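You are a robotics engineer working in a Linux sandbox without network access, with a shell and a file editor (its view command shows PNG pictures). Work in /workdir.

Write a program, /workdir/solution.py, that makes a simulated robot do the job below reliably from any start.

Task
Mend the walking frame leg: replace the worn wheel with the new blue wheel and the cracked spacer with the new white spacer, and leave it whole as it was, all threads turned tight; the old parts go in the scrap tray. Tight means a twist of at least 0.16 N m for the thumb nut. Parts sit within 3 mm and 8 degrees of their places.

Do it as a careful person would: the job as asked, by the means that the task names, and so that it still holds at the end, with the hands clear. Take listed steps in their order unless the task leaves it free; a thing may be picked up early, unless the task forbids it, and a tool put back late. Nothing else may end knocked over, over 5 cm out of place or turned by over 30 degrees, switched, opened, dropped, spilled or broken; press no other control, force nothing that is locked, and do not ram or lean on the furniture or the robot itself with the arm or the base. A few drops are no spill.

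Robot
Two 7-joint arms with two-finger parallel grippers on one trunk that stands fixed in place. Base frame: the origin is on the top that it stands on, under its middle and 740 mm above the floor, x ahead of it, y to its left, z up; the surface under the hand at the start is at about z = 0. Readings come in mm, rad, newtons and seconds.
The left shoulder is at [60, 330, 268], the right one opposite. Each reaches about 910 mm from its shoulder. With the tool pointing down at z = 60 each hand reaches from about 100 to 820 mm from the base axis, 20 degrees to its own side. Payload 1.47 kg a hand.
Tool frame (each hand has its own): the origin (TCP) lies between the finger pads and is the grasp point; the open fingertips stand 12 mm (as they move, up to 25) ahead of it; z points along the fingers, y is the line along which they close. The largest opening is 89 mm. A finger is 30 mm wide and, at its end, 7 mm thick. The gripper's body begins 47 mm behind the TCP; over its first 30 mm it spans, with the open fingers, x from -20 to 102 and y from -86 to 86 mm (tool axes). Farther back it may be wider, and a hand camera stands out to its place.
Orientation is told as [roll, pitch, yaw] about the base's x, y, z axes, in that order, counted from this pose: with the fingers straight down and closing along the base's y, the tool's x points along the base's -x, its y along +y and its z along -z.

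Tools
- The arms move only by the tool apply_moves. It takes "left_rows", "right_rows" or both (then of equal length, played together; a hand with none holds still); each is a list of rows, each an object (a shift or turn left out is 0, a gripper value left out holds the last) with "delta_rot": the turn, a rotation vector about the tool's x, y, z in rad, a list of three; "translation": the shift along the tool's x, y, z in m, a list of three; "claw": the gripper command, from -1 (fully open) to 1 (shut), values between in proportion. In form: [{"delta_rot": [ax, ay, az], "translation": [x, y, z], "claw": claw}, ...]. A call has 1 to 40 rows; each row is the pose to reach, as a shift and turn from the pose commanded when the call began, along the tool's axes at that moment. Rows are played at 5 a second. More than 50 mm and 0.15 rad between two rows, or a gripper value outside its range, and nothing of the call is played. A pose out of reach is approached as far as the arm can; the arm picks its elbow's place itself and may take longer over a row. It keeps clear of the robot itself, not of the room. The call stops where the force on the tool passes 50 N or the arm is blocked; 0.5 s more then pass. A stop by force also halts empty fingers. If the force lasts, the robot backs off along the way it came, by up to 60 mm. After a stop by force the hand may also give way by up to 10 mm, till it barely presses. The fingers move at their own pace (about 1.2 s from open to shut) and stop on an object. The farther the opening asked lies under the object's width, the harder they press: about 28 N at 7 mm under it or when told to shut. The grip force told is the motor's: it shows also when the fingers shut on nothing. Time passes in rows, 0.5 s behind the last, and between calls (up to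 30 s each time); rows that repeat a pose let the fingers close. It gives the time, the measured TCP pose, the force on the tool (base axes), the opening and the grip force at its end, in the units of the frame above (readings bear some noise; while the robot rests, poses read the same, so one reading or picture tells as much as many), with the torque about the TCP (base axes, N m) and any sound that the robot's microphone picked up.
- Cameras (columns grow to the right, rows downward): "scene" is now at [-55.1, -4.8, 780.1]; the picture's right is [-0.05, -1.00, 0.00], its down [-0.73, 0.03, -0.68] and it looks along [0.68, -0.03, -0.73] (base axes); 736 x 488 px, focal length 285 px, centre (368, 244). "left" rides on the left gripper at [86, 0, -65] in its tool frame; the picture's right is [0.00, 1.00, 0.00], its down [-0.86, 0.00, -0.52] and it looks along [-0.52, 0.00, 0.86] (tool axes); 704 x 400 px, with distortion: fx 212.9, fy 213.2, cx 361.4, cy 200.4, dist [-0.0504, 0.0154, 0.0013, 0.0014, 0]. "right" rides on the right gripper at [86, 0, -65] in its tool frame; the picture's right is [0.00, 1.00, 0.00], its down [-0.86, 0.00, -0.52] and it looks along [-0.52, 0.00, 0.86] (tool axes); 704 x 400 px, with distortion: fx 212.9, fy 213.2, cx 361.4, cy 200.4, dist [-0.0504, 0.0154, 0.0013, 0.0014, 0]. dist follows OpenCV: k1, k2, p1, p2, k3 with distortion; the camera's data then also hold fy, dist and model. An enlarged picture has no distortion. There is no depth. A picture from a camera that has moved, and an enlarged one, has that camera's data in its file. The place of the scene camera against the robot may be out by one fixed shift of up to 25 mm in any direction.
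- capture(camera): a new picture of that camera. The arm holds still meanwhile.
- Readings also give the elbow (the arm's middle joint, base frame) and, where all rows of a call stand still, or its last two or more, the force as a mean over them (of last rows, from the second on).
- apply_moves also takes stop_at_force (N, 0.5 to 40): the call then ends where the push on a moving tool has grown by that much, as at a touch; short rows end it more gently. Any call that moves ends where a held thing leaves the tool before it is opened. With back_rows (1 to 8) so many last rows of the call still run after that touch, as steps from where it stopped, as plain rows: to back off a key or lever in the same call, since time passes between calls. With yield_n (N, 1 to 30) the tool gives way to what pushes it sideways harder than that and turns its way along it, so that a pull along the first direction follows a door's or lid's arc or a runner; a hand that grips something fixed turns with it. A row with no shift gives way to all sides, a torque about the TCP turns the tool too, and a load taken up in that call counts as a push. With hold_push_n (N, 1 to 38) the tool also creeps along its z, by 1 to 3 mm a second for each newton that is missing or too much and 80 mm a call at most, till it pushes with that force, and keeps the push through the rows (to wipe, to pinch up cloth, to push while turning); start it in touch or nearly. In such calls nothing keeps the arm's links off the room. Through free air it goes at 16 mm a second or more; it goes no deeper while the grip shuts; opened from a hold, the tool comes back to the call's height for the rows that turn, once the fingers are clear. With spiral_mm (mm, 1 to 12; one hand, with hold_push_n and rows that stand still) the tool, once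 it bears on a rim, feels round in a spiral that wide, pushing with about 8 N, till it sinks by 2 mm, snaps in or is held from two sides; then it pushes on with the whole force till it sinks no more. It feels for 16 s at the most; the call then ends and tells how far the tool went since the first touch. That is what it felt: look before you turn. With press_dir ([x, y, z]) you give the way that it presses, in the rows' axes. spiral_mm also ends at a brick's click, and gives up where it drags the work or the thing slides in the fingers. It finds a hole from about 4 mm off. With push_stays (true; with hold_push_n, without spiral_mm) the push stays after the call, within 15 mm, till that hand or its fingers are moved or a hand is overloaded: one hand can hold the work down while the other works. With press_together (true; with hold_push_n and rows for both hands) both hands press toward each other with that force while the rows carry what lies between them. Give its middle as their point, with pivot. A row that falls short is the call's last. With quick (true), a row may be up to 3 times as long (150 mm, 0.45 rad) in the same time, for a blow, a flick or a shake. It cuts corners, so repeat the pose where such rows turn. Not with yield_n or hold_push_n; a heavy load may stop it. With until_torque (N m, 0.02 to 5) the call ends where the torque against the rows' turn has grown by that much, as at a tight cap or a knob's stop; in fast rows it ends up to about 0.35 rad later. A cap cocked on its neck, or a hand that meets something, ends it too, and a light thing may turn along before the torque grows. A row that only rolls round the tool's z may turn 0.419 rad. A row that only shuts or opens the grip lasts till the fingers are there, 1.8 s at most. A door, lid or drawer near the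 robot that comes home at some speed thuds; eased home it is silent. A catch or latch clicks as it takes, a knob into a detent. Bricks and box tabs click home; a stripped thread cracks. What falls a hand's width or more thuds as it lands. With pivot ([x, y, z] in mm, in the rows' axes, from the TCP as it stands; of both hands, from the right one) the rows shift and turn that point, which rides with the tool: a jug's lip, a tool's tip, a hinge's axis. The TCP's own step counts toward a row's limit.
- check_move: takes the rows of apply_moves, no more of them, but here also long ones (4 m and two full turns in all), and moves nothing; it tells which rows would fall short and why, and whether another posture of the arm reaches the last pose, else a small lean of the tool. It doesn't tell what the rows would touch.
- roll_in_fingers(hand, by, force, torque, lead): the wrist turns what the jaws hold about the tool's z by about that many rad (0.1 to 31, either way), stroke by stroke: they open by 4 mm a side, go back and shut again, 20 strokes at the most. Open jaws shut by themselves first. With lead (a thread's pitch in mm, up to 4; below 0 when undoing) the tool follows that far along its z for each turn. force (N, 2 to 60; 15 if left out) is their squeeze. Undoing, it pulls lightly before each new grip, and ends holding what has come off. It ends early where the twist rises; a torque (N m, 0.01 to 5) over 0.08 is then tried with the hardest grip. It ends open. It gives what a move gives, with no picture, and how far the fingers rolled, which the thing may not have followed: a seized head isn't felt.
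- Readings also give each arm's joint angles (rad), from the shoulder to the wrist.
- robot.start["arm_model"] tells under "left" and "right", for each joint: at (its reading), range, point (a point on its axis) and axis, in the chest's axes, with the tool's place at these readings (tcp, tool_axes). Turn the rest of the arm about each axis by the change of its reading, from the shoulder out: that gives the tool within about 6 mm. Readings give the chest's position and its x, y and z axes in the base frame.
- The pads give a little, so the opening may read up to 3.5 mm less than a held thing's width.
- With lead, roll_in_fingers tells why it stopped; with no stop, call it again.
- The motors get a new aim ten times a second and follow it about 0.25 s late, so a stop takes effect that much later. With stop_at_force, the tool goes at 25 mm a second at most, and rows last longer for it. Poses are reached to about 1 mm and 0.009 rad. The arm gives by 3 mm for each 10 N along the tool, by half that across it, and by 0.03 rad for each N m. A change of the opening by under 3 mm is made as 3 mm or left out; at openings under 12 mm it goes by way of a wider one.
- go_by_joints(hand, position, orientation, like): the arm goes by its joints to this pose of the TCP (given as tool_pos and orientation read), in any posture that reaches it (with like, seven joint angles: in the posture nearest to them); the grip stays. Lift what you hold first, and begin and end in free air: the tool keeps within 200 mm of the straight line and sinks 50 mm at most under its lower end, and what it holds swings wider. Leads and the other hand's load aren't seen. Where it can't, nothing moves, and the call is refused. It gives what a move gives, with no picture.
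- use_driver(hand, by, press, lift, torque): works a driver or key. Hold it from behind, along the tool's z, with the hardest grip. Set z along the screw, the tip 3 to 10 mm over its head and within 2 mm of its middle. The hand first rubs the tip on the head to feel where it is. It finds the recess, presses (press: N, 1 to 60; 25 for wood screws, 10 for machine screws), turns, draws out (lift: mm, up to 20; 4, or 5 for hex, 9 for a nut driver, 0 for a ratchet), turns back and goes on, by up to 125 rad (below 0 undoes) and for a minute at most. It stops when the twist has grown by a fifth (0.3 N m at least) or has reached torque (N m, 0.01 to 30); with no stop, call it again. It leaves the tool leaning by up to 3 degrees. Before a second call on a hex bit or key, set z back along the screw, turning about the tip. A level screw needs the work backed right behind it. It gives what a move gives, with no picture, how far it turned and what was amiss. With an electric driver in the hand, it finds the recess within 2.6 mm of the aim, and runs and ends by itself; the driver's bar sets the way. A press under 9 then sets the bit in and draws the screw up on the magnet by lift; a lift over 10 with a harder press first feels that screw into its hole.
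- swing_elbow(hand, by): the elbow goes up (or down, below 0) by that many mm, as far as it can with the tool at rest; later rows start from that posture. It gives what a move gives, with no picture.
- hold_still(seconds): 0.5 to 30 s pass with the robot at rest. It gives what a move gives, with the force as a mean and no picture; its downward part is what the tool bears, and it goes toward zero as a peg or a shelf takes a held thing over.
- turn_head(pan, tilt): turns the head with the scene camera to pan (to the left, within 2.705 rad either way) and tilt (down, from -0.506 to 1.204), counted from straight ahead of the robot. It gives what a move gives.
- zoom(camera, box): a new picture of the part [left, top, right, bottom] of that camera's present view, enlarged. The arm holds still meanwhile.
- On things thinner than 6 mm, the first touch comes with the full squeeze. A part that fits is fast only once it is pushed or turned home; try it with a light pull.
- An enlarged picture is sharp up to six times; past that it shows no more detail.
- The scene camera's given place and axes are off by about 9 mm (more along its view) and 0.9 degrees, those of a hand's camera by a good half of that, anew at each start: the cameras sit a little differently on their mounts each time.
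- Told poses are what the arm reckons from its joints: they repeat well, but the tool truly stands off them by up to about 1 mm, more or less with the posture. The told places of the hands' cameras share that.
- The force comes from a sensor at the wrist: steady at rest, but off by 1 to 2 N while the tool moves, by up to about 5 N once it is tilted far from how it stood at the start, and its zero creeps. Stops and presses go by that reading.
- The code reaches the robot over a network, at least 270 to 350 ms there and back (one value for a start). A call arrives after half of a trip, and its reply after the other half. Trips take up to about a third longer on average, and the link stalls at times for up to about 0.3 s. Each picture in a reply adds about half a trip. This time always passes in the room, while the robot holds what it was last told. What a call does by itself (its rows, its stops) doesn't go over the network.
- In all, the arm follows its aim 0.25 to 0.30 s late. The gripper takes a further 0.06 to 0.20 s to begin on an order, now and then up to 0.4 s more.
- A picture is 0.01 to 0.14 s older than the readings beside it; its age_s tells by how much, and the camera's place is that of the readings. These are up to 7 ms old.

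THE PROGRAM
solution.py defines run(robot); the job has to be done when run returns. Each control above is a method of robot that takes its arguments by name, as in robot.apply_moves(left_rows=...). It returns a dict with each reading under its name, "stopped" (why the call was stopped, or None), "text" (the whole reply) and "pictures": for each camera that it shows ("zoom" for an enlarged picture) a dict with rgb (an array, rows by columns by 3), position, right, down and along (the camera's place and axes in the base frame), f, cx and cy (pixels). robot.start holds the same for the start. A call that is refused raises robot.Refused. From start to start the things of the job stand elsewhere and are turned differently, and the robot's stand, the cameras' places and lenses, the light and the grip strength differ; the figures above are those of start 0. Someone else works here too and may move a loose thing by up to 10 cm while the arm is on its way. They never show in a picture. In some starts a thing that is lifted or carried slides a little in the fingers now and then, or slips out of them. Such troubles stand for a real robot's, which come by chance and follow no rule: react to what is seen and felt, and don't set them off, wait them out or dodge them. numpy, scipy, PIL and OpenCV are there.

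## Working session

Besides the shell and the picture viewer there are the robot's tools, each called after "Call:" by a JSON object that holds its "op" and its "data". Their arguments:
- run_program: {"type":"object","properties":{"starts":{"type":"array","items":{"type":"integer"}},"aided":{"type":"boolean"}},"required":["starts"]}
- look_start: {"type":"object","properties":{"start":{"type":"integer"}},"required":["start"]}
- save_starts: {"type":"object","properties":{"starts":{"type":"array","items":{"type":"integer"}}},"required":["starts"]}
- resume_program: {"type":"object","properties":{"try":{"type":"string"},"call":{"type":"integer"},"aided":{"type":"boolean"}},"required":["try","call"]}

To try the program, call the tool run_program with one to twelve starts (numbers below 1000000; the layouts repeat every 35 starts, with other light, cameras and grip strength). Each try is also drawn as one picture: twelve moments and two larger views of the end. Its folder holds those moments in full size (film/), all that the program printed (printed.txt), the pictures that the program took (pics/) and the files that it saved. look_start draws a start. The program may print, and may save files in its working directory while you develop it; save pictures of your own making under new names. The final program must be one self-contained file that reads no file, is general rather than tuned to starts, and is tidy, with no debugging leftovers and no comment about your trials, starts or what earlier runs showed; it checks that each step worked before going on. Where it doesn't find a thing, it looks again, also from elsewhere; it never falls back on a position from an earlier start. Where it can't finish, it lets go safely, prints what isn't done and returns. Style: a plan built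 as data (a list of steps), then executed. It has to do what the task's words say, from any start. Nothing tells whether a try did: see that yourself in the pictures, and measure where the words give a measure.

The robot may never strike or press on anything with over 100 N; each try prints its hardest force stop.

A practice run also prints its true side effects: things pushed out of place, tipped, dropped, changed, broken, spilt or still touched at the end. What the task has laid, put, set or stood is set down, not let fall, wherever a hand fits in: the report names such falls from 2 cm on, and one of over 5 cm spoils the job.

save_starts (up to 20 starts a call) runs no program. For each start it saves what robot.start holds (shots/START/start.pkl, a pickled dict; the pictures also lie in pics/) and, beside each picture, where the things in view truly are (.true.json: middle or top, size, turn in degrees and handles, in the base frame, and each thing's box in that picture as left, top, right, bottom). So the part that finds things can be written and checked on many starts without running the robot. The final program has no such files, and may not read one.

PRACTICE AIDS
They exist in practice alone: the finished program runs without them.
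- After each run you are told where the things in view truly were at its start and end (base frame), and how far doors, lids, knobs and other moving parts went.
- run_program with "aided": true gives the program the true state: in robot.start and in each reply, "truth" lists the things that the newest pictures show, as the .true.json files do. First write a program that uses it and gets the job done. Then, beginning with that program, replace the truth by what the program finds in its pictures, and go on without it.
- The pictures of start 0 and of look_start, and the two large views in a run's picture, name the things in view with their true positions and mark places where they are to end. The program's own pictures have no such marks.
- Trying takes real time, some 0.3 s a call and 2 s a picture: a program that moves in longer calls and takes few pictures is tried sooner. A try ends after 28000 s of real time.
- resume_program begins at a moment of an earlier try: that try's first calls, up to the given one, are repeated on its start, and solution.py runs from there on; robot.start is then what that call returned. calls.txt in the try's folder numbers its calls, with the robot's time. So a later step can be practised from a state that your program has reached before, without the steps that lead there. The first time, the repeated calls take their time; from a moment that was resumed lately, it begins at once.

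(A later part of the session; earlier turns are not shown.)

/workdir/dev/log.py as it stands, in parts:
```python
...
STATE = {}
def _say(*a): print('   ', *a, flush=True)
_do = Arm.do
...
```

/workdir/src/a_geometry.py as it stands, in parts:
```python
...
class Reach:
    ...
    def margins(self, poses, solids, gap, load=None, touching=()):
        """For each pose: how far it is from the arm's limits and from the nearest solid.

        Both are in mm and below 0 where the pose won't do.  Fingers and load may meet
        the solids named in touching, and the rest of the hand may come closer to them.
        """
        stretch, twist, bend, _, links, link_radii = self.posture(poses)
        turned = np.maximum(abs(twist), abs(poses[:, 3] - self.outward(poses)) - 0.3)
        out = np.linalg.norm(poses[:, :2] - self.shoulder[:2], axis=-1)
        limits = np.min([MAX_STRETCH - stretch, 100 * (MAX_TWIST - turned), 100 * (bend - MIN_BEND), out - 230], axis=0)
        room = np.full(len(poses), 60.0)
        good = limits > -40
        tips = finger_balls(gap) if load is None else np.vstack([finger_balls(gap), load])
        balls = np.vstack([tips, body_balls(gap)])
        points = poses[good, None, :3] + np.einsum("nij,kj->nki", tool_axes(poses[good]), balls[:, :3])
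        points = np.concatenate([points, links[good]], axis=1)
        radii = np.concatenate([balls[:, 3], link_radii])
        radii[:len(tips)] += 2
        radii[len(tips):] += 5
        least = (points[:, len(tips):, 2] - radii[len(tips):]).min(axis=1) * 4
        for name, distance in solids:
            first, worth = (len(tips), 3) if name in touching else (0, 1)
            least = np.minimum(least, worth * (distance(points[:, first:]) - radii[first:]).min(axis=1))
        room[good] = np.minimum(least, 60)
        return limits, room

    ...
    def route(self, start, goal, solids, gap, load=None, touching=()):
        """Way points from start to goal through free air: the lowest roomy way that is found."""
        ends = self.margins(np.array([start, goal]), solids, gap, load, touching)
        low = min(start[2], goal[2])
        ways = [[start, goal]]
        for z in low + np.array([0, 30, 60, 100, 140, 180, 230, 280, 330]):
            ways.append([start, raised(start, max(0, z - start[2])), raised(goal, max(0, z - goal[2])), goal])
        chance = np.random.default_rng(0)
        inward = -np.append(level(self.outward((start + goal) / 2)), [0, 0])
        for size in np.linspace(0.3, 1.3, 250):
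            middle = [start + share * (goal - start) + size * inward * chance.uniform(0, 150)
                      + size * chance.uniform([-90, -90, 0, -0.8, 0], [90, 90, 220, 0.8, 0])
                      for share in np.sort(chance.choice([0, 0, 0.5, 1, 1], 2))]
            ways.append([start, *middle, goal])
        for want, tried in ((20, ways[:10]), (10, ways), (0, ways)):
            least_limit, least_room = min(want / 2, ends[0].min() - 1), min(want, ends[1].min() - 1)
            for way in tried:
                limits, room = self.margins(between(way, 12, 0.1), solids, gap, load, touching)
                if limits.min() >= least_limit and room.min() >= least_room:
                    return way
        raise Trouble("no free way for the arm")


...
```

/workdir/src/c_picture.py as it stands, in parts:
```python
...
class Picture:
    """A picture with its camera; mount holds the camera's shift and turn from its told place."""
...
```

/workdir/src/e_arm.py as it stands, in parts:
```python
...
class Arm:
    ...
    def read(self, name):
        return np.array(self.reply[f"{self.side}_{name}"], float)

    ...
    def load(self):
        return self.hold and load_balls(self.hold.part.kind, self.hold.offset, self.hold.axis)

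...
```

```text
    #192 t802 l rise<take [669.5  149.5   74.7   -0.28   0.  ] F [ 0.8 -0.6 -0.2] Mz 0.01 gap 17.6 q237 [0.73 0.09 0.06] el 10
    held end cap [-0.07  0.   26.5 ] true [-0.62 -0.15 26.7 ] tilt 0
    #194 t807 l go<travel [540.2   91.5  193.4   -0.27  -0.  ] F [ 0.9 -0.6  0. ] Mz 0.02 gap 17.6 q237 [0.25 0.17 0.23] el 9
    held end cap [-0.07  0.   26.5 ] true [-0.17  0.46 26.4 ] tilt 0
    #196 t809 l settle<thread_on [539.8   89.4  178.8   -0.27  -0.  ] F [ 0.7 -0.4 -0.2] Mz 0.02 gap 17.6 q237 [0.27 0.17 0.23] el 10
    #197 t813 l feel_down<_feel2 [540.6   89.3  162.3   -0.27   0.01] F [ 0.3 -0.3  0.6] Mz 0.02 gap 17.6 q237 [0.3  0.16 0.24] el 11 stopped in row 16 (left hand): the force on the tool changed by as much as was asked; the commanded pose now l
    #198 t814 l press_down<thread_on [540.7   89.4  162.2   -0.27   0.  ] F [-0.5  0.7  6.2] Mz 0.02 gap 17.6 q237 [0.29 0.16 0.24] el 11
    #199 t816 l strain<thread_on [540.8   89.3  162.1   -0.27   0.  ] F [-2.9  2.1 11.1] Mz 0.02 gap 17.6 q237 [0.29 0.16 0.24] el 11
    #200 t817 l strain<thread_on [540.8   89.3  162.1   -0.27   0.  ] F [-5.   3.1 14.7] Mz 0.02 gap 17.6 q237 [0.29 0.16 0.24] el 11
    #201 t818 l strain<thread_on [540.8   89.4  162.    -0.27  -0.  ] F [-3.8  1.9 17. ] Mz 0.02 gap 17.6 q237 [0.29 0.16 0.24] el 10
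    #202 t820 l strain<thread_on [540.7   89.5  161.8   -0.26  -0.01] F [-4.1  2.6 21. ] Mz 0.02 gap 17.6 q237 [0.29 0.16 0.24] el 11
    #203 t821 l strain<thread_on [540.4   89.8  160.2   -0.26  -0.01] F [-3.4  3.  22.2] Mz -0.01 gap 17.6 q237 [0.28 0.16 0.24] el 11 heard: snap
    #204 t822 l strain<thread_on [540.6   89.8  160.1   -0.27  -0.  ] F [-0.7  1.1  6.4] Mz -0.01 gap 17.6 q237 [0.29 0.16 0.24] el 11
    #205 t824 l open_to<let_go [540.5   89.8  160.1   -0.27  -0.01] F [ 0.8 -0.4  0. ] Mz 0.02 gap 39.6 q237 [0.29 0.16 0.24] el 10
    #206 t826 l rise<let_go [539.8   89.6  188.1   -0.27   0.  ] F [ 0.9 -0.2  0.2] Mz 0.02 gap 39.6 q237 [0.26 0.17 0.23] el 10
done: press on the end cap
    #208 t829 l go<park [498.3  111.3  369.4   -0.46  -0.  ] F [ 0.6 -0.4 -0.5] Mz 0.02 gap 39.6 q237 [0.05 0.18 0.01] el 2
    #209 t832 l unfold<park [249.8  560.   400.1    0.88   0.  ] F [ 1.  -0.7  0. ] Mz 0.01 gap 39.6 q237 [-0.57 -0.02  0.01] el 4
done: take the hands clear
real s 1154

start 14: the program ran to its end; ended at 284 s after 54 calls; force stops 0; side effects: walker nut is still touched; picture: runs/021_start14/film.png
truly, at the start (base frame, mm): white spacer middle [663.0, 110.0, 8.0], turned -111.0 degrees; blue wheel middle [531.0, 147.0, 19.0], turned -159.0 degrees; thumb nut middle [540.0, -60.0, 124.0], turned 90.0 degrees; end cap middle [540.0, -60.0, 144.0], turned 90.0 degrees; worn wheel middle [540.0, -60.0, 87.0], turned 90.0 degrees; cracked spacer middle [540.0, -60.0, 60.0], turned 90.0 degrees; scrap tray top [621.0, -413.0, 4.0], turned 76.0 degrees; leaflet middle [281.0, -139.0, 133.0], turned 90.0 degrees
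truly, at the end (base frame, mm): white spacer middle [663.0, 110.0, 8.0], turned -111.0 degrees; blue wheel middle [531.0, 147.0, 19.0], turned -159.0 degrees; steel collar middle [540.0, -60.0, 111.0], turned 90.0 degrees; thumb nut middle [540.0, -60.0, 174.0], turned 101.0 degrees; end cap middle [671.0, -60.0, 9.0], turned 86.0 degrees; worn wheel middle [540.0, -60.0, 87.0], turned 90.0 degrees; cracked spacer middle [540.0, -60.0, 60.0], turned 90.0 degrees; scrap tray top [621.0, -413.0, 4.0], turned 76.0 degrees; leaflet middle [281.0, -139.0, 133.0], turned 90.0 degrees; scrap tray middle [621.0, -413.0, 13.0], turned 76.0 degrees
el 14
    held end cap [-0.21  0.   27.1 ] true [-0.62  1.12 28.2 ] tilt 1
    #40 t74 r feel_down<_feel2 [670.8  -59.4   37.3    0.42  -0.01] F [0.  0.3 0.2] Mz 0.0 gap 17.6 q237 [0.9  0.13 0.06] el 15
    #41 t76 r feel_down<_feel2 [671.2  -59.2   27.3    0.42  -0.  ] F [-0.5  0.1  0.4] Mz 0.0 gap 17.6 q237 [0.93 0.13 0.05] el 15 stopped in row 8 (right hand): the force on the tool changed by as much as was asked; the commanded pose now l
    #42 t78 r open_to<let_go [670.4  -59.1   27.3    0.42  -0.  ] F [-0.2  0.1  0. ] Mz 0.0 gap 39.7 q237 [0.93 0.13 0.05] el 15
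    #43 t80 r rise<let_go [669.9  -59.1   74.9    0.42  -0.  ] F [-0.3 -0.1 -0.2] Mz 0.0 gap 39.7 q237 [0.85 0.14 0.05] el 15
    look end cap [670.98 -59.24   0.  ] ([671.0, -60.0, 9.0], 0)
done: pull off the end cap
    #45 t84 r go<travel [540.3  -60.3  193.4    0.51  -0.  ] F [-0.1  0.3 -0.1] Mz 0.0 gap 53.5 q237 [0.3  0.2  0.04] el 14
    #46 t87 r take<_take2 [540.1  -59.7  162.6    0.51   0.  ] F [0.  0.2 0.1] Mz 0.0 gap 53.5 q237 [0.34 0.2  0.06] el 15
    #47 t89 r take<_take2 [539.6  -60.6  142.4    0.51  -0.  ] F [-0.4  0.2  0. ] Mz 0.0 gap 53.5 q237 [0.36 0.2  0.05] el 16
    #48 t91 r open_to<take [539.5  -59.5  142.9    0.51  -0.  ] F [-1.6  2.3  0.5] Mz 0.01 gap 31.9 q237 [0.36 0.2  0.05] el 16
    #49 t153 r screw_off<take [539.6  -58.9  145.7    3.83  -0.  ] F [-0.5  0.2  0.3] Mz -0.01 gap 48.1 q237 [ 0.46  0.75 -3.06] el 70 fingers rolled: -12.758 strokes: 6
    #50 t218 r screw_off<take [539.8  -59.2  148.4    3.84  -0.  ] F [-0.4  0.6  0.2] Mz 0.0 gap 48.1 q237 [ 0.46  0.78 -3.06] el 75 fingers rolled: -12.566 strokes: 5
    #51 t278 r screw_off<take [539.3  -59.6  156.1    3.84   0.01] F [-0.5  0.1 -0.1] Mz 0.0 gap 31.9 q237 [ 0.46  0.83 -3.06] el 78 fingers rolled: -12.566 strokes: 5 stopped: it has come off its thread and is still held
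    #52 t281 r rise<take [539.5  -59.2  193.9    3.84   0.01] F [-0.5  0.4 -0.3] Mz -0.01 gap 31.9 q237 [ 0.45  0.93 -3.06] el 80
    held thumb nut [ 0.14  0.   27.4 ] true [ 0.3  -0.93 27.9 ] tilt 1
trouble (unscrew the thumb nut): no free way for the arm
    {'white spacer': ([663.0, 110.0, 8.0], 0), 'blue wheel': ([531.0, 147.0, 19.0], 0), 'steel collar': ([540.0, -60.0, 111.0], 0), 'thumb nut': ([540.0, -60.0, 174.0], 1), 'end cap': ([671.0, -60.0, 9.0], 0), 'worn wheel': ([540.0, -60.0, 87.0], 0), 'cracked spacer': ([540.0, -60.0, 60.0], 0), 'scrap tray': ([621.0, -413.0, 13.0], 0), 'leaflet': ([281.0, -139.0, 133.0], 0)}
real s 390

start 16: the program ran to its end; ended at 580 s after 185 calls; force stops 0; side effects: none; picture: runs/021_start16/film.png
truly, at the start (base frame, mm): white spacer middle [687.0, 71.0, 8.0], turned 137.0 degrees; blue wheel middle [634.0, 217.0, 19.0], turned 146.0 degrees; steel collar middle [590.0, -60.0, 111.0], turned 90.0 degrees; thumb nut middle [590.0, -60.0, 124.0], turned 90.0 degrees; end cap middle [590.0, -60.0, 144.0], turned 90.0 degrees; worn wheel middle [590.0, -60.0, 87.0], turned 90.0 degrees; cracked spacer middle [590.0, -60.0, 60.0], turned 90.0 degrees; scrap tray top [690.0, -399.0, 4.0], turned 64.0 degrees; leaflet middle [381.0, -89.0, 133.0], turned 96.0 degrees; scrap tray middle [690.0, -399.0, 13.0], turned 64.0 degrees
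truly, at the end (base frame, mm): white spacer middle [590.0, -60.0, 60.0], turned -174.0 degrees; blue wheel middle [590.0, -60.0, 87.0], turned 84.0 degrees; steel collar middle [678.0, -207.0, 5.0], turned 84.0 degrees; thumb nut middle [665.0, -232.0, 8.0], turned -92.0 degrees; end cap middle [569.0, 89.0, 9.0], turned 95.0 degrees; worn wheel middle [704.0, -370.0, 23.0], turned 94.0 degrees; cracked spacer middle [661.0, -457.0, 12.0], turned -137.0 degrees; scrap tray top [691.0, -400.0, 4.0], turned 64.0 degrees; scrap tray middle [691.0, -400.0, 13.0], turned 64.0 degrees; leaflet middle [381.0, -89.0, 133.0], turned 96.0 degrees
, 5.0], 0)
    #174 t555 r take<_take2 [ 677.9 -206.6   40.4    0.2   -0. ] F [-0.3 -0.1  0.2] Mz -0.01 gap 45.5 q237 [0.76 0.01 0.  ] el 1
    #175 t557 r take<_take2 [ 677.9 -206.5   40.4    0.2   -0. ] F [-0.4  0.1  0.3] Mz 0.0 gap 45.5 q237 [0.76 0.01 0.  ] el 1 stopped in row 3 (right hand): the force on the tool changed by as much as was asked; the commanded pose now l
trouble (refit the steel collar): the fingers met something over the steel collar
    {'white spacer': ([590.0, -60.0, 60.0], 0), 'blue wheel': ([590.0, -60.0, 87.0], 0), 'steel collar': ([678.0, -207.0, 5.0], 0), 'thumb nut': ([664.0, -232.0, 8.0], 0), 'end cap': ([569.0, 89.0, 9.0], 0), 'worn wheel': ([704.0, -370.0, 23.0], 0), 'cracked spacer': ([661.0, -457.0, 12.0], 0), 'scrap tray': ([691.0, -400.0, 13.0], 0), 'leaflet': ([381.0, -89.0, 133.0], 0)}
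    #177 t559 r open_to<_recover [ 677.9 -206.6   40.3    0.2   -0. ] F [-0.3 -0.2 -0.4] Mz -0.01 gap 59.5 q237 [0.76 0.01 0.  ] el 1
    #178 t565 r rise<_recover [ 677.3 -206.9  229.8    0.2   -0. ] F [-0.4 -0.1 -0.9] Mz -0.01 gap 59.5 q237 [0.57 0.01 0.  ] el 0
    #179 t567 r go<travel [ 678.5 -207.    74.6    0.2   -0. ] F [-0.1 -0.2 -0.5] Mz -0.01 gap 45.5 q237 [0.71 0.01 0.01] el 1
    look steel collar [ 678. -207.    0.] ([678.0, -207.0, 5.0], 0)
    #181 t570 r take<_take2 [ 677.8 -206.8   40.2    0.2   -0. ] F [-0.1 -0.2 -0.5] Mz 0.01 gap 45.5 q237 [0.76 0.01 0.01] el 1
    #182 t572 r take<_take2 [ 678.1 -206.6   40.2    0.2   -0. ] F [-0.5  0.2  0.4] Mz -0.02 gap 45.5 q237 [0.76 0.01 0.01] el 2 stopped in row 3 (right hand): the force on the tool changed by as much as was asked; the commanded pose now l
trouble (refit the steel collar): the fingers met something over the steel collar
    {'white spacer': ([590.0, -60.0, 60.0], 0), 'blue wheel': ([590.0, -60.0, 87.0], 0), 'steel collar': ([678.0, -207.0, 5.0], 0), 'thumb nut': ([665.0, -232.0, 8.0], 0), 'end cap': ([569.0, 89.0, 9.0], 0), 'worn wheel': ([704.0, -370.0, 23.0], 0), 'cracked spacer': ([661.0, -457.0, 12.0], 0), 'scrap tray': ([691.0, -400.0, 13.0], 0), 'leaflet': ([381.0, -89.0, 133.0], 0)}
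    #184 t574 r open_to<_recover [ 678.2 -206.7   40.1    0.2   -0. ] F [-0.2 -0.2 -0.5] Mz 0.0 gap 59.5 q237 [0.76 0.01 0.01] el 2
    #185 t580 r rise<_recover [ 678.2 -207.2  230.6    0.2   -0. ] F [-0.4  0.1 -0.4] Mz 0.0 gap 59.5 q237 [0.57 0.02 0.01] el 1
not done: refit the steel collar; screw the thumb nut tight; press on the end cap; take the hands clear
real s 804
```

```bash
cd /workdir; python3 - <<'E'
import re,glob,numpy as np
for d in sorted(glob.glob('runs/021_start*')):
    L=open(d+'/printed.txt').read().split('\n'); print('==',d)
    n=0
    for i,l in enumerate(L):
        f=lambda s:np.array([float(x) for x in re.findall(r'-?\d+\.?\d*',s)])
        show=False
        if l.strip().startswith('held') and 'true' in l:
            a=f(l); show=np.linalg.norm(a[:3]-a[3:6])>2.6 or a[6]>2
        if l.strip().startswith('look') and '(' in l:
            a=f(l); show=np.linalg.norm(a[:2]-a[3:5])>4
        if 'thud' in l or 'left the tool' in l or 'leant' in l or 'search' in l or 'out of reach' in l: show=True
        if l.startswith('trouble') and n<3: show=True; n+=1
        if show: print(i,re.sub(r' F \[.*?el \d+','',l.strip())[:170])
E
```

```text
== runs/021_start1
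44 held thumb nut [-0.36  0.   27.6 ] true [-0.05 -0.69 30.1 ] tilt 1
59 #69 t324 r rise<take [ 639.6  -110.2   193.3     0.37   -0.01] stopped in row 13 (right hand): the held thing left the tool; the commanded pose is now the measured one
60 trouble (lift off the steel collar): the steel collar slipped out of the fingers
88 held cracked spacer [10.56 -0.   29.58] true [13.06  1.8  26.86] tilt 2
137 search {'name': 'steel collar', 'centre': [753.0, -412.0, 47.0], 'size': [24.0, 24.0, 9.0], 'yaw': 55.0, 'tilt': 0, 'foot_top_z': [42.0, 51.0]}
138 trouble (refit the steel collar): no hand can bring the steel collar to the axle
142 trouble (refit the steel collar): no hand can bring the steel collar to the axle
== runs/021_start10
43 held thumb nut [ 0.03  0.   26.9 ] true [-0.99 -0.08 30.3 ] tilt 1
133 look steel collar [ 511. -340.    0.] ([533.0, -393.0, 5.0], 0)
134 trouble (refit the steel collar): the steel collar has moved
139 look steel collar [ 533. -393.    0.] ([538.0, -404.0, 5.0], 0)
140 trouble (refit the steel collar): the steel collar has moved
== runs/021_start11
45 trouble (unscrew the thumb nut): no free way for the arm
== runs/021_start12
== runs/021_start14
43 trouble (unscrew the thumb nut): no free way for the arm
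== runs/021_start16
93 held cracked spacer [10.17 -0.   30.26] true [10.44  1.1  27.67] tilt 1
144 #153 t515 r go<travel [ 688.5  -120.2   214.     -0.48    0.  ] heard: thud stopped in row 8 (right hand): the held thing left the tool; the commanded pose is now the mea
145 trouble (refit the steel collar): the steel collar slipped out of the fingers
149 search {'name': 'steel collar', 'centre': [678.0, -207.0, 5.0], 'size': [24.0, 24.0, 9.0], 'yaw': 84.0, 'tilt': 0, 'foot_top_z': [0.0, 9.0]}
154 trouble (refit the steel collar): the fingers met something over the steel collar
162 trouble (refit the steel collar): the fingers met something over the steel collar
== runs/021_start2
47 trouble (unscrew the thumb nut): no free way for the arm
== runs/021_start3
== runs/021_start4
44 trouble (unscrew the thumb nut): no free way for the arm
== runs/021_start5
25 held end cap [-0.24  0.   26.9 ] true [-0.11  1.06 28.8 ] tilt 3
27 held end cap [-0.11  0.   28.8 ] true [-0.76 -0.34 30.4 ] tilt 3
43 held thumb nut [ 0.23  0.   26.3 ] true [-1.76 -0.52 30.82] tilt 1
== runs/021_start7
== runs/021_start8
151 held steel collar [ 0.26 -0.   26.9 ] true [ 0.26 -0.5  29.6 ] tilt 0
190 #205 t806 r go<travel [563.1   38.3  188.     0.76  -0.01] heard: thud stopped in row 12 (right hand): the held thing left the tool; the commanded pose is now the measure
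191 trouble (press on the end cap): the end cap slipped out of the fingers
195 search {'name': 'end cap', 'centre': [664.0, 147.0, 9.0], 'size': [18.0, 18.0, 18.0], 'yaw': -173.0, 'tilt': 88, 'foot_top_z': [-4.0, 21.0]}
```

```bash
cd /workdir && f(){ sed -n "$2" runs/$1/printed.txt | sed 's/ Mz [^ ]*//; s/q237 .* el [0-9]*//' | cut -c1-190; }; echo S1; f 021_start1 '53,70p'; echo S10; f 021_start10 '128,147p'; echo S16;  f 021_start16 '140,146p'; echo S5; f 021_start5 '20,29p;41,45p'; echo S8; f 021_start8 '147,153p'; python3 - <<'E'
import pickle
for s,n in ((10,'steel collar'),(1,'steel collar')):
  last=None
  for e in pickle.load(open(f'/workdir/runs/021_start{s}/log.pkl','rb')):
    t=e['truth'].get(n)
    if t and (t['centre'],t['tilt'])!=last: last=(t['centre'],t['tilt']); print(s,e['n'],e['why'][1],last)
E
```

```text
S1
    look thumb nut [ 590.95 -470.02    0.  ] ([589.0, -471.0, 8.0], 0)
done: unscrew the thumb nut
    #64 t312 r go<travel [ 640.6  -110.4   194.5     0.36   -0.  ] F [ 0.1 -0.1 -0.5] gap 46.1 
    #65 t315 r take<_take2 [ 640.1  -110.9   145.9     0.36    0.  ] F [ 0.2 -0.5 -0.4] gap 46.1 
    #66 t317 r take<_take2 [ 640.5  -109.3   133.5     0.36    0.  ] F [-0.8 -0.4  0. ] gap 46.1 
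    #67 t318 r settle<take [ 639.4  -110.3   132.9     0.36   -0.  ] F [-0.2  0.1 -0.5] gap 46.1 
    #68 t320 r open_to<take [ 639.4  -109.9   133.      0.37   -0.  ] F [-0.3  1.1  0.1] gap 22.1 
    #69 t324 r rise<take [ 639.6  -110.2   193.3     0.37   -0.01] F [ 0.1 -0.3  0. ] gap 0.0  stopped in row 13 (right hand): the held thing left the tool; the commanded pose is now the mea
trouble (lift off the steel collar): the steel collar slipped out of the fingers
    {'white spacer': ([748.0, 102.0, 8.0], 0), 'blue wheel': ([640.0, 58.0, 19.0], 0), 'steel collar': ([640.0, -110.0, 111.0], 0), 'thumb nut': ([589.0, -471.0, 8.0], 0), 'end cap': ([530.0
    #71 t326 r open_to<_recover [ 639.7  -110.    193.4     0.37   -0.01] F [ 0.1 -0.3  0.1] gap 59.5 
    #72 t328 r rise<_recover [ 639.   -110.4   230.5     0.37   -0.01] F [-0.3 -0.1 -0.4] gap 59.5 
done: lift off the steel collar
    #73 t331 r go<travel [ 639.6  -108.9   215.8    -0.64   -0.26] F [-0.6 -0.3 -0.3] gap 51.5 
    #74 t335 r take<_take2 [ 639.8  -110.2   140.2    -0.63   -0.26] F [-0.1 -0.1  0. ] gap 51.5 
    #75 t338 r take<_take2 [ 639.3  -109.4   117.3    -0.64   -0.26] F [ 0.  -0.5  0. ] gap 51.5 
    #76 t340 r open_to<take [ 639.5  -109.    117.7    -0.64   -0.26] F [ 0.3  0.5 -0.2] gap 29.4 
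    #77 t344 r rise<take [ 639.5  -109.    216.5    -0.64   -0.26] F [-0.2 -0.3 -2.1] gap 29.4 
S10
    #136 t503 r feel_down<_feel2 [589.8  -10.7  118.2    1.54  -0.26] F [-0.5 -0.8 -0.3] gap 29.5  stopped in row 23 (right hand): the force on the tool changed by as much as was asked; the 
    #137 t504 r press_down<thread_on [589.9  -10.8  118.2    1.54  -0.26] F [-2.5 -2.   4.5] gap 29.5 
    #138 t506 r open_to<let_go [589.8  -10.7  118.2    1.54  -0.26] F [-0.2 -0.3 -0.4] gap 52.1 
    #139 t510 r rise<let_go [589.6  -11.1  213.6    1.54  -0.26] F [-0.1 -0.3 -0.4] gap 52.1 
done: fit the blue wheel
    #141 t514 r go<travel [ 510.7  -339.9    74.4    -0.02    0.  ] F [-0.2 -0.4 -0.2] gap 46.3 
    look steel collar [ 511. -340.    0.] ([533.0, -393.0, 5.0], 0)
trouble (refit the steel collar): the steel collar has moved
    {'white spacer': ([590.0, -10.0, 60.0], 0), 'blue wheel': ([590.0, -10.0, 87.0], 0), 'steel collar': ([538.0, -404.0, 5.0], 0), 'thumb nut': ([690.0, -101.0, 8.0], 0), 'end cap': ([721.0
    #144 t517 r open_to<_recover [ 511.5  -339.5    75.     -0.02    0.  ] F [-0.2 -0.2 -0.3] gap 60.0 
    #145 t522 r rise<_recover [ 510.9  -339.5   230.     -0.02    0.  ] F [-0.1 -0.3 -0.2] gap 60.5 
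    #146 t525 r go<travel [ 533.2  -393.     74.3    -0.13    0.01] F [-0.3 -0.3 -0.2] gap 46.3 
    look steel collar [ 533. -393.    0.] ([538.0, -404.0, 5.0], 0)
trouble (refit the steel collar): the steel collar has moved
    {'white spacer': ([590.0, -10.0, 60.0], 0), 'blue wheel': ([590.0, -10.0, 87.0], 0), 'steel collar': ([538.0, -404.0, 5.0], 0), 'thumb nut': ([690.0, -101.0, 8.0], 0), 'end cap': ([721.0
    #149 t527 r open_to<_recover [ 533.4  -392.8    74.5    -0.13    0.01] F [-0.2 -0.3 -0.3] gap 60.5 
    #150 t532 r rise<_recover [ 532.6  -392.8   229.5    -0.13    0.  ] F [-0.1 -0.3 -0.3] gap 60.5 
    #151 t535 r go<travel [ 538.6  -404.4    74.8    -0.35    0.  ] F [-0.2 -0.3 -0.1] gap 46.3 
    look steel collar [ 538. -404.    0.] ([538.0, -404.0, 5.0], 0)
    #153 t538 r take<_take2 [ 537.7  -403.8    40.6    -0.36   -0.  ] F [-0.3 -0.2  0. ] gap 46.3 
S16
    #148 t507 r settle<take [ 690.9  -121.6    27.2    -0.49   -0.  ] F [-0.4 -0.3 -0.6] gap 46.3 
    #149 t508 r settle<take [ 689.1  -120.6    26.3    -0.48    0.01] F [-0.4 -0.6 -0.6] gap 46.3 
    #150 t510 r open_to<take [ 689.2  -120.8    26.4    -0.48    0.01] F [-0.2 -0.4 -0.6] gap 22.1 
    #151 t512 r rise<take [ 689.7  -121.1    75.     -0.48    0.01] F [-0.4 -0.1 -1.2] gap 22.1 
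    held steel collar [ 0.93 -0.   26.4 ] true [ 0.81  0.71 26.49] tilt 0
    #153 t515 r go<travel [ 688.5  -120.2   214.     -0.48    0.  ] F [-0.6 -0.2 -1.6] gap 0.0  heard: thud stopped in row 8 (right hand): the held thing left the tool; the commanded pose is
trouble (refit the steel collar): the steel collar slipped out of the fingers
S5
    #31 t60 r open_to<take [ 640.2  -109.7   161.9     0.36    0.  ] F [-0.2  0.4  0.4] gap 17.7 
    #32 t62 r strain<pull_off [ 640.2  -109.7   161.9     0.36    0.  ] F [ 1.3  0.9 -3.6] gap 17.7 
    #33 t63 r strain<pull_off [ 640.2  -109.7   161.9     0.36    0.  ] F [ 3.8  1.8 -9.5] gap 17.7 
    #34 t64 r strain<pull_off [ 640.5  -109.8   162.1     0.36    0.01] F [-2.8 -0.4 -0.9] gap 17.7  heard: pop
    #35 t66 r strain<pull_off [ 641.6  -109.4   170.1     0.36   -0.  ] F [-3.8 -0.9 10.9] gap 17.7 
    #36 t68 r rise<take [ 639.8  -110.    185.8     0.36    0.  ] F [0.  0.3 0.1] gap 17.7 
    held end cap [-0.24  0.   26.9 ] true [-0.11  1.06 28.8 ] tilt 3
    #38 t72 r go<travel [651.5    9.6   77.4    1.12  -0.  ] F [0.2 0.4 0.5] gap 17.7 
    held end cap [-0.11  0.   28.8 ] true [-0.76 -0.34 30.4 ] tilt 3
    #40 t75 r feel_down<_feel2 [650.8    9.4   38.6    1.12   0.  ] F [0.1 0.2 0.1] gap 17.7 
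    #51 t286 r screw_off<take [ 639.2  -109.7   153.4     3.34    0.  ] F [0.1 1.  0. ] gap 47.3  fingers rolled: -12.392 strokes: 5
    #52 t305 r screw_off<take [ 638.4  -110.5   158.7     3.34    0.01] F [ 0.1  0.8 -0.2] gap 30.7  fingers rolled: -3.142 strokes: 2 stopped: it has come off its thread and is still held
    #53 t307 r rise<take [ 637.9  -109.9   193.8     3.34    0.01] F [ 0.1  0.7 -0.2] gap 30.7 
    held thumb nut [ 0.23  0.   26.3 ] true [-1.76 -0.52 30.82] tilt 1
    #55 t312 r go<travel [ 580.6  -357.9   182.8     0.97    0.  ] F [-0.1  0.5 -0.1] gap 30.7 
S8
    #161 t545 l take<_take2 [510.2   79.4   26.6    1.89  -0.  ] F [-0.4  0.5  0.2] gap 45.5 
    #162 t547 l open_to<take [510.4   79.8   26.9    1.89  -0.  ] F [-0.1  0.1  1.1] gap 22.9 
    #163 t550 l rise<take [510.4   79.8   75.1    1.89   0.  ] F [-0.4  0.4  0.2] gap 22.9 
    held steel collar [ 0.26 -0.   26.9 ] true [ 0.42 -0.18 26.6 ] tilt 1
    #165 t554 l go<travel [589.4  -11.3  195.1    1.63  -0.  ] F [-0.4  0.3  0.4] gap 22.9 
    held steel collar [ 0.26 -0.   26.9 ] true [ 0.26 -0.5  29.6 ] tilt 0
    #167 t556 l settle<thread_on [590.1   -9.7  179.9    1.63  -0.  ] F [-0.6  0.1  0.2] gap 22.9 
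10 21 calibrate ([590.0, -10.0, 111.0], 0)
10 68 look_in_hand ([590.0, -10.0, 172.0], 1)
10 70 look_in_hand ([511.0, -340.0, 52.0], 1)
10 75 look_at ([511.0, -340.0, 5.0], 0)
10 142 look_at ([533.0, -393.0, 5.0], 0)
10 143 _recover ([538.0, -404.0, 5.0], 0)
10 157 look_in_hand ([538.0, -404.0, 53.0], 0)
10 159 look_in_hand ([590.0, -10.0, 173.0], 1)
10 166 thread_on ([590.0, -10.0, 111.0], 0)
1 22 calibrate ([640.0, -110.0, 111.0], 0)
1 78 look_in_hand ([640.0, -111.0, 209.0], 0)
1 80 look_in_hand ([752.0, -411.0, 94.0], 0)
1 86 look_at ([752.0, -412.0, 47.0], 0)
1 124 look_in_hand ([753.0, -412.0, 47.0], 0)
```

```bash
cd /workdir
python3 - <<'E'
s=open('/workdir/dev/log.py').read()
s=s.replace("def _say(*a): print('   ', *a, flush=True)","""_print = print
def _say(*a):
    with open('log.txt', 'a') as f: _print('   ', *a, file=f)
def print(*a):
    _say('>>', *a)
    if not a[0].startswith('done'): _print(*a, flush=True)""")
open('/workdir/dev/log.py','w').write(s)
s=open('/workdir/src/a_geometry.py').read()
s=s.replace("            least_limit, least_room = min(want / 2, ends[0].min() - 1), min(want, ends[1].min() - 1)\n",
"            least_limit = min(want / 2, ends[0].min() - (1 if ends[0].min() > 0 else 20))\n            least_room = min(want, ends[1].min() - 1)\n").replace("good = limits > -40","good = limits > -60")
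open('/workdir/src/a_geometry.py','w').write(s)
E
cat > dev/data.py <<'E'
import glob,json,pickle,os,numpy as np
from PIL import Image, ImageDraw
exec(''.join(open(f).read() for f in sorted(glob.glob('/workdir/src/*.py'))))
np.set_printoptions(precision=2,suppress=True,linewidth=170)
def loadpic(f):
    p=json.load(open(f.replace('.png','.json'))); p={k:(np.array(v) if isinstance(v,list) else v) for k,v in p.items()}
    p['rgb']=np.array(Image.open(f).convert('RGB')); return p
def entries(d):
    L=pickle.load(open(d+'/log.pkl','rb')); F=sorted(f for f in glob.glob(d+'/pics/*.png') if not os.path.basename(f).startswith('000'))
    F=F[len(F)-len(L):]
    for e,f in zip(L,F): e['file']=f; e['run']=d
    return L
def pic(e,mount=None): return Picture(loadpic(e['file']),np.zeros(6) if mount is None else mount)
def sheet(ims,cols,w=300,out='/workdir/m.png'):
    h=int(w*ims[0][0].shape[0]/ims[0][0].shape[1]); T=[]
    for im,t in ims:
        c=Image.fromarray(im).resize((w,h),Image.LANCZOS); ImageDraw.Draw(c).text((2,2),t,fill=(255,255,0)); T.append(np.array(c))
    while len(T)%cols: T.append(np.zeros_like(T[0]))
    Image.fromarray(np.vstack([np.hstack(T[i:i+cols]) for i in range(0,len(T),cols)])).save(out)
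RUNS=sorted(glob.glob('/workdir/runs/02[01]_start*'))
E
cat > t.py <<'E'
exec(open('dev/data.py').read())
ims=[]
for d in ['runs/021_start7','runs/021_start12']:
    for e in entries(d):
        if e['why'][1] in('look_at','look_in_hand','thread_on') and (e['why'][1]!='look_in_hand' or e['why'][2]=='thread_on'):
            ims.append((loadpic(e['file'])['rgb'][:,90:-90],e['why'][1]+' '+e.get('part','')))
sheet(ims[:42],7,256)
E
python3 t.py
```

```text
(no output)
```

View /workdir/m.png

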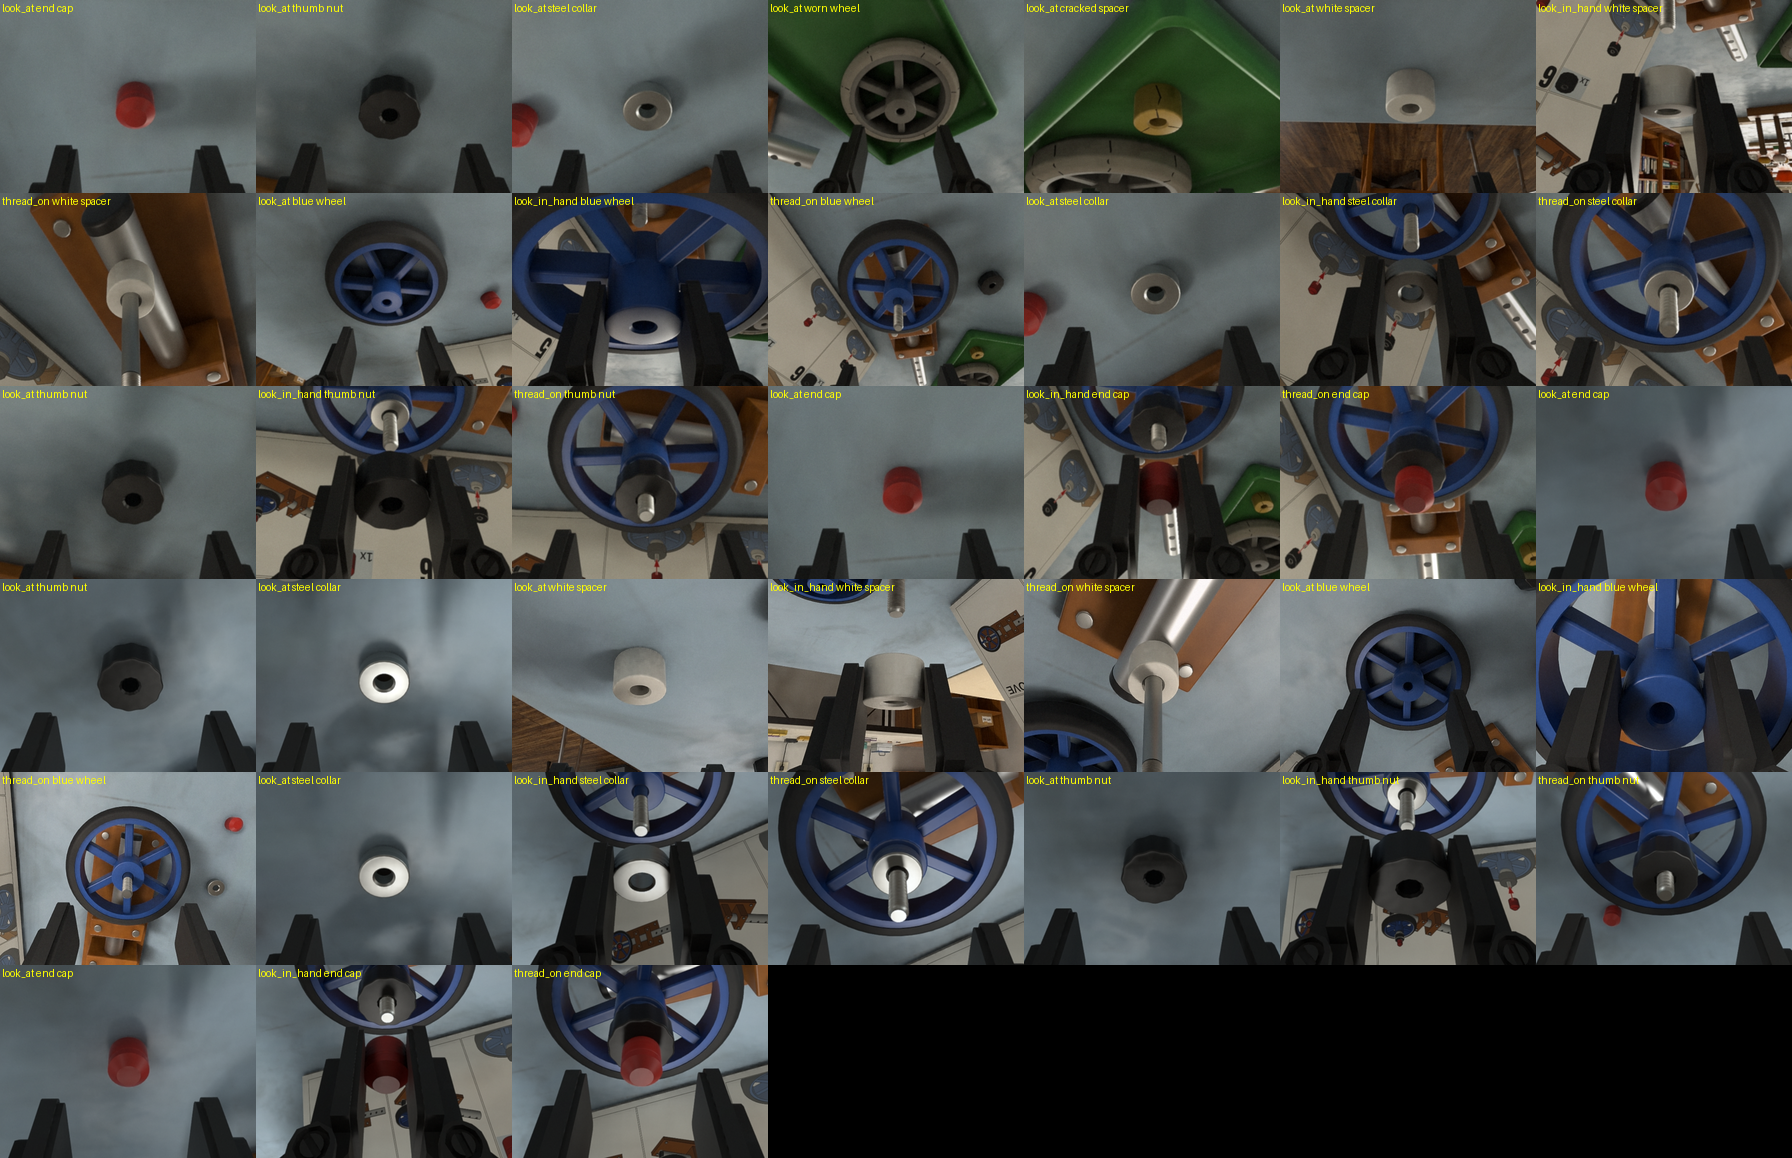

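```bash
cd /workdir && ls && wc -l src/*.py dev/*.py
```

```text
build.py
dev
m.png
m2.png
m3.png
mont.py
pics
runs
shots
solution.py
src
start0
t.py
tab.py
  354 src/a_geometry.py
  105 src/b_choice.py
   44 src/c_picture.py
  156 src/e_arm.py
  273 src/f_job.py
   61 dev/aid.py
   18 dev/an.py
   20 dev/data.py
   30 dev/e1.py
   33 dev/e2.py
   24 dev/e3.py
   32 dev/e4.py
   33 dev/e5.py
   38 dev/e6.py
   25 dev/e7.py
   16 dev/e8.py
   36 dev/kin.py
   51 dev/lib.py
   64 dev/log.py
   36 dev/plan_test.py
   16 dev/x1.py
 1465 total
```

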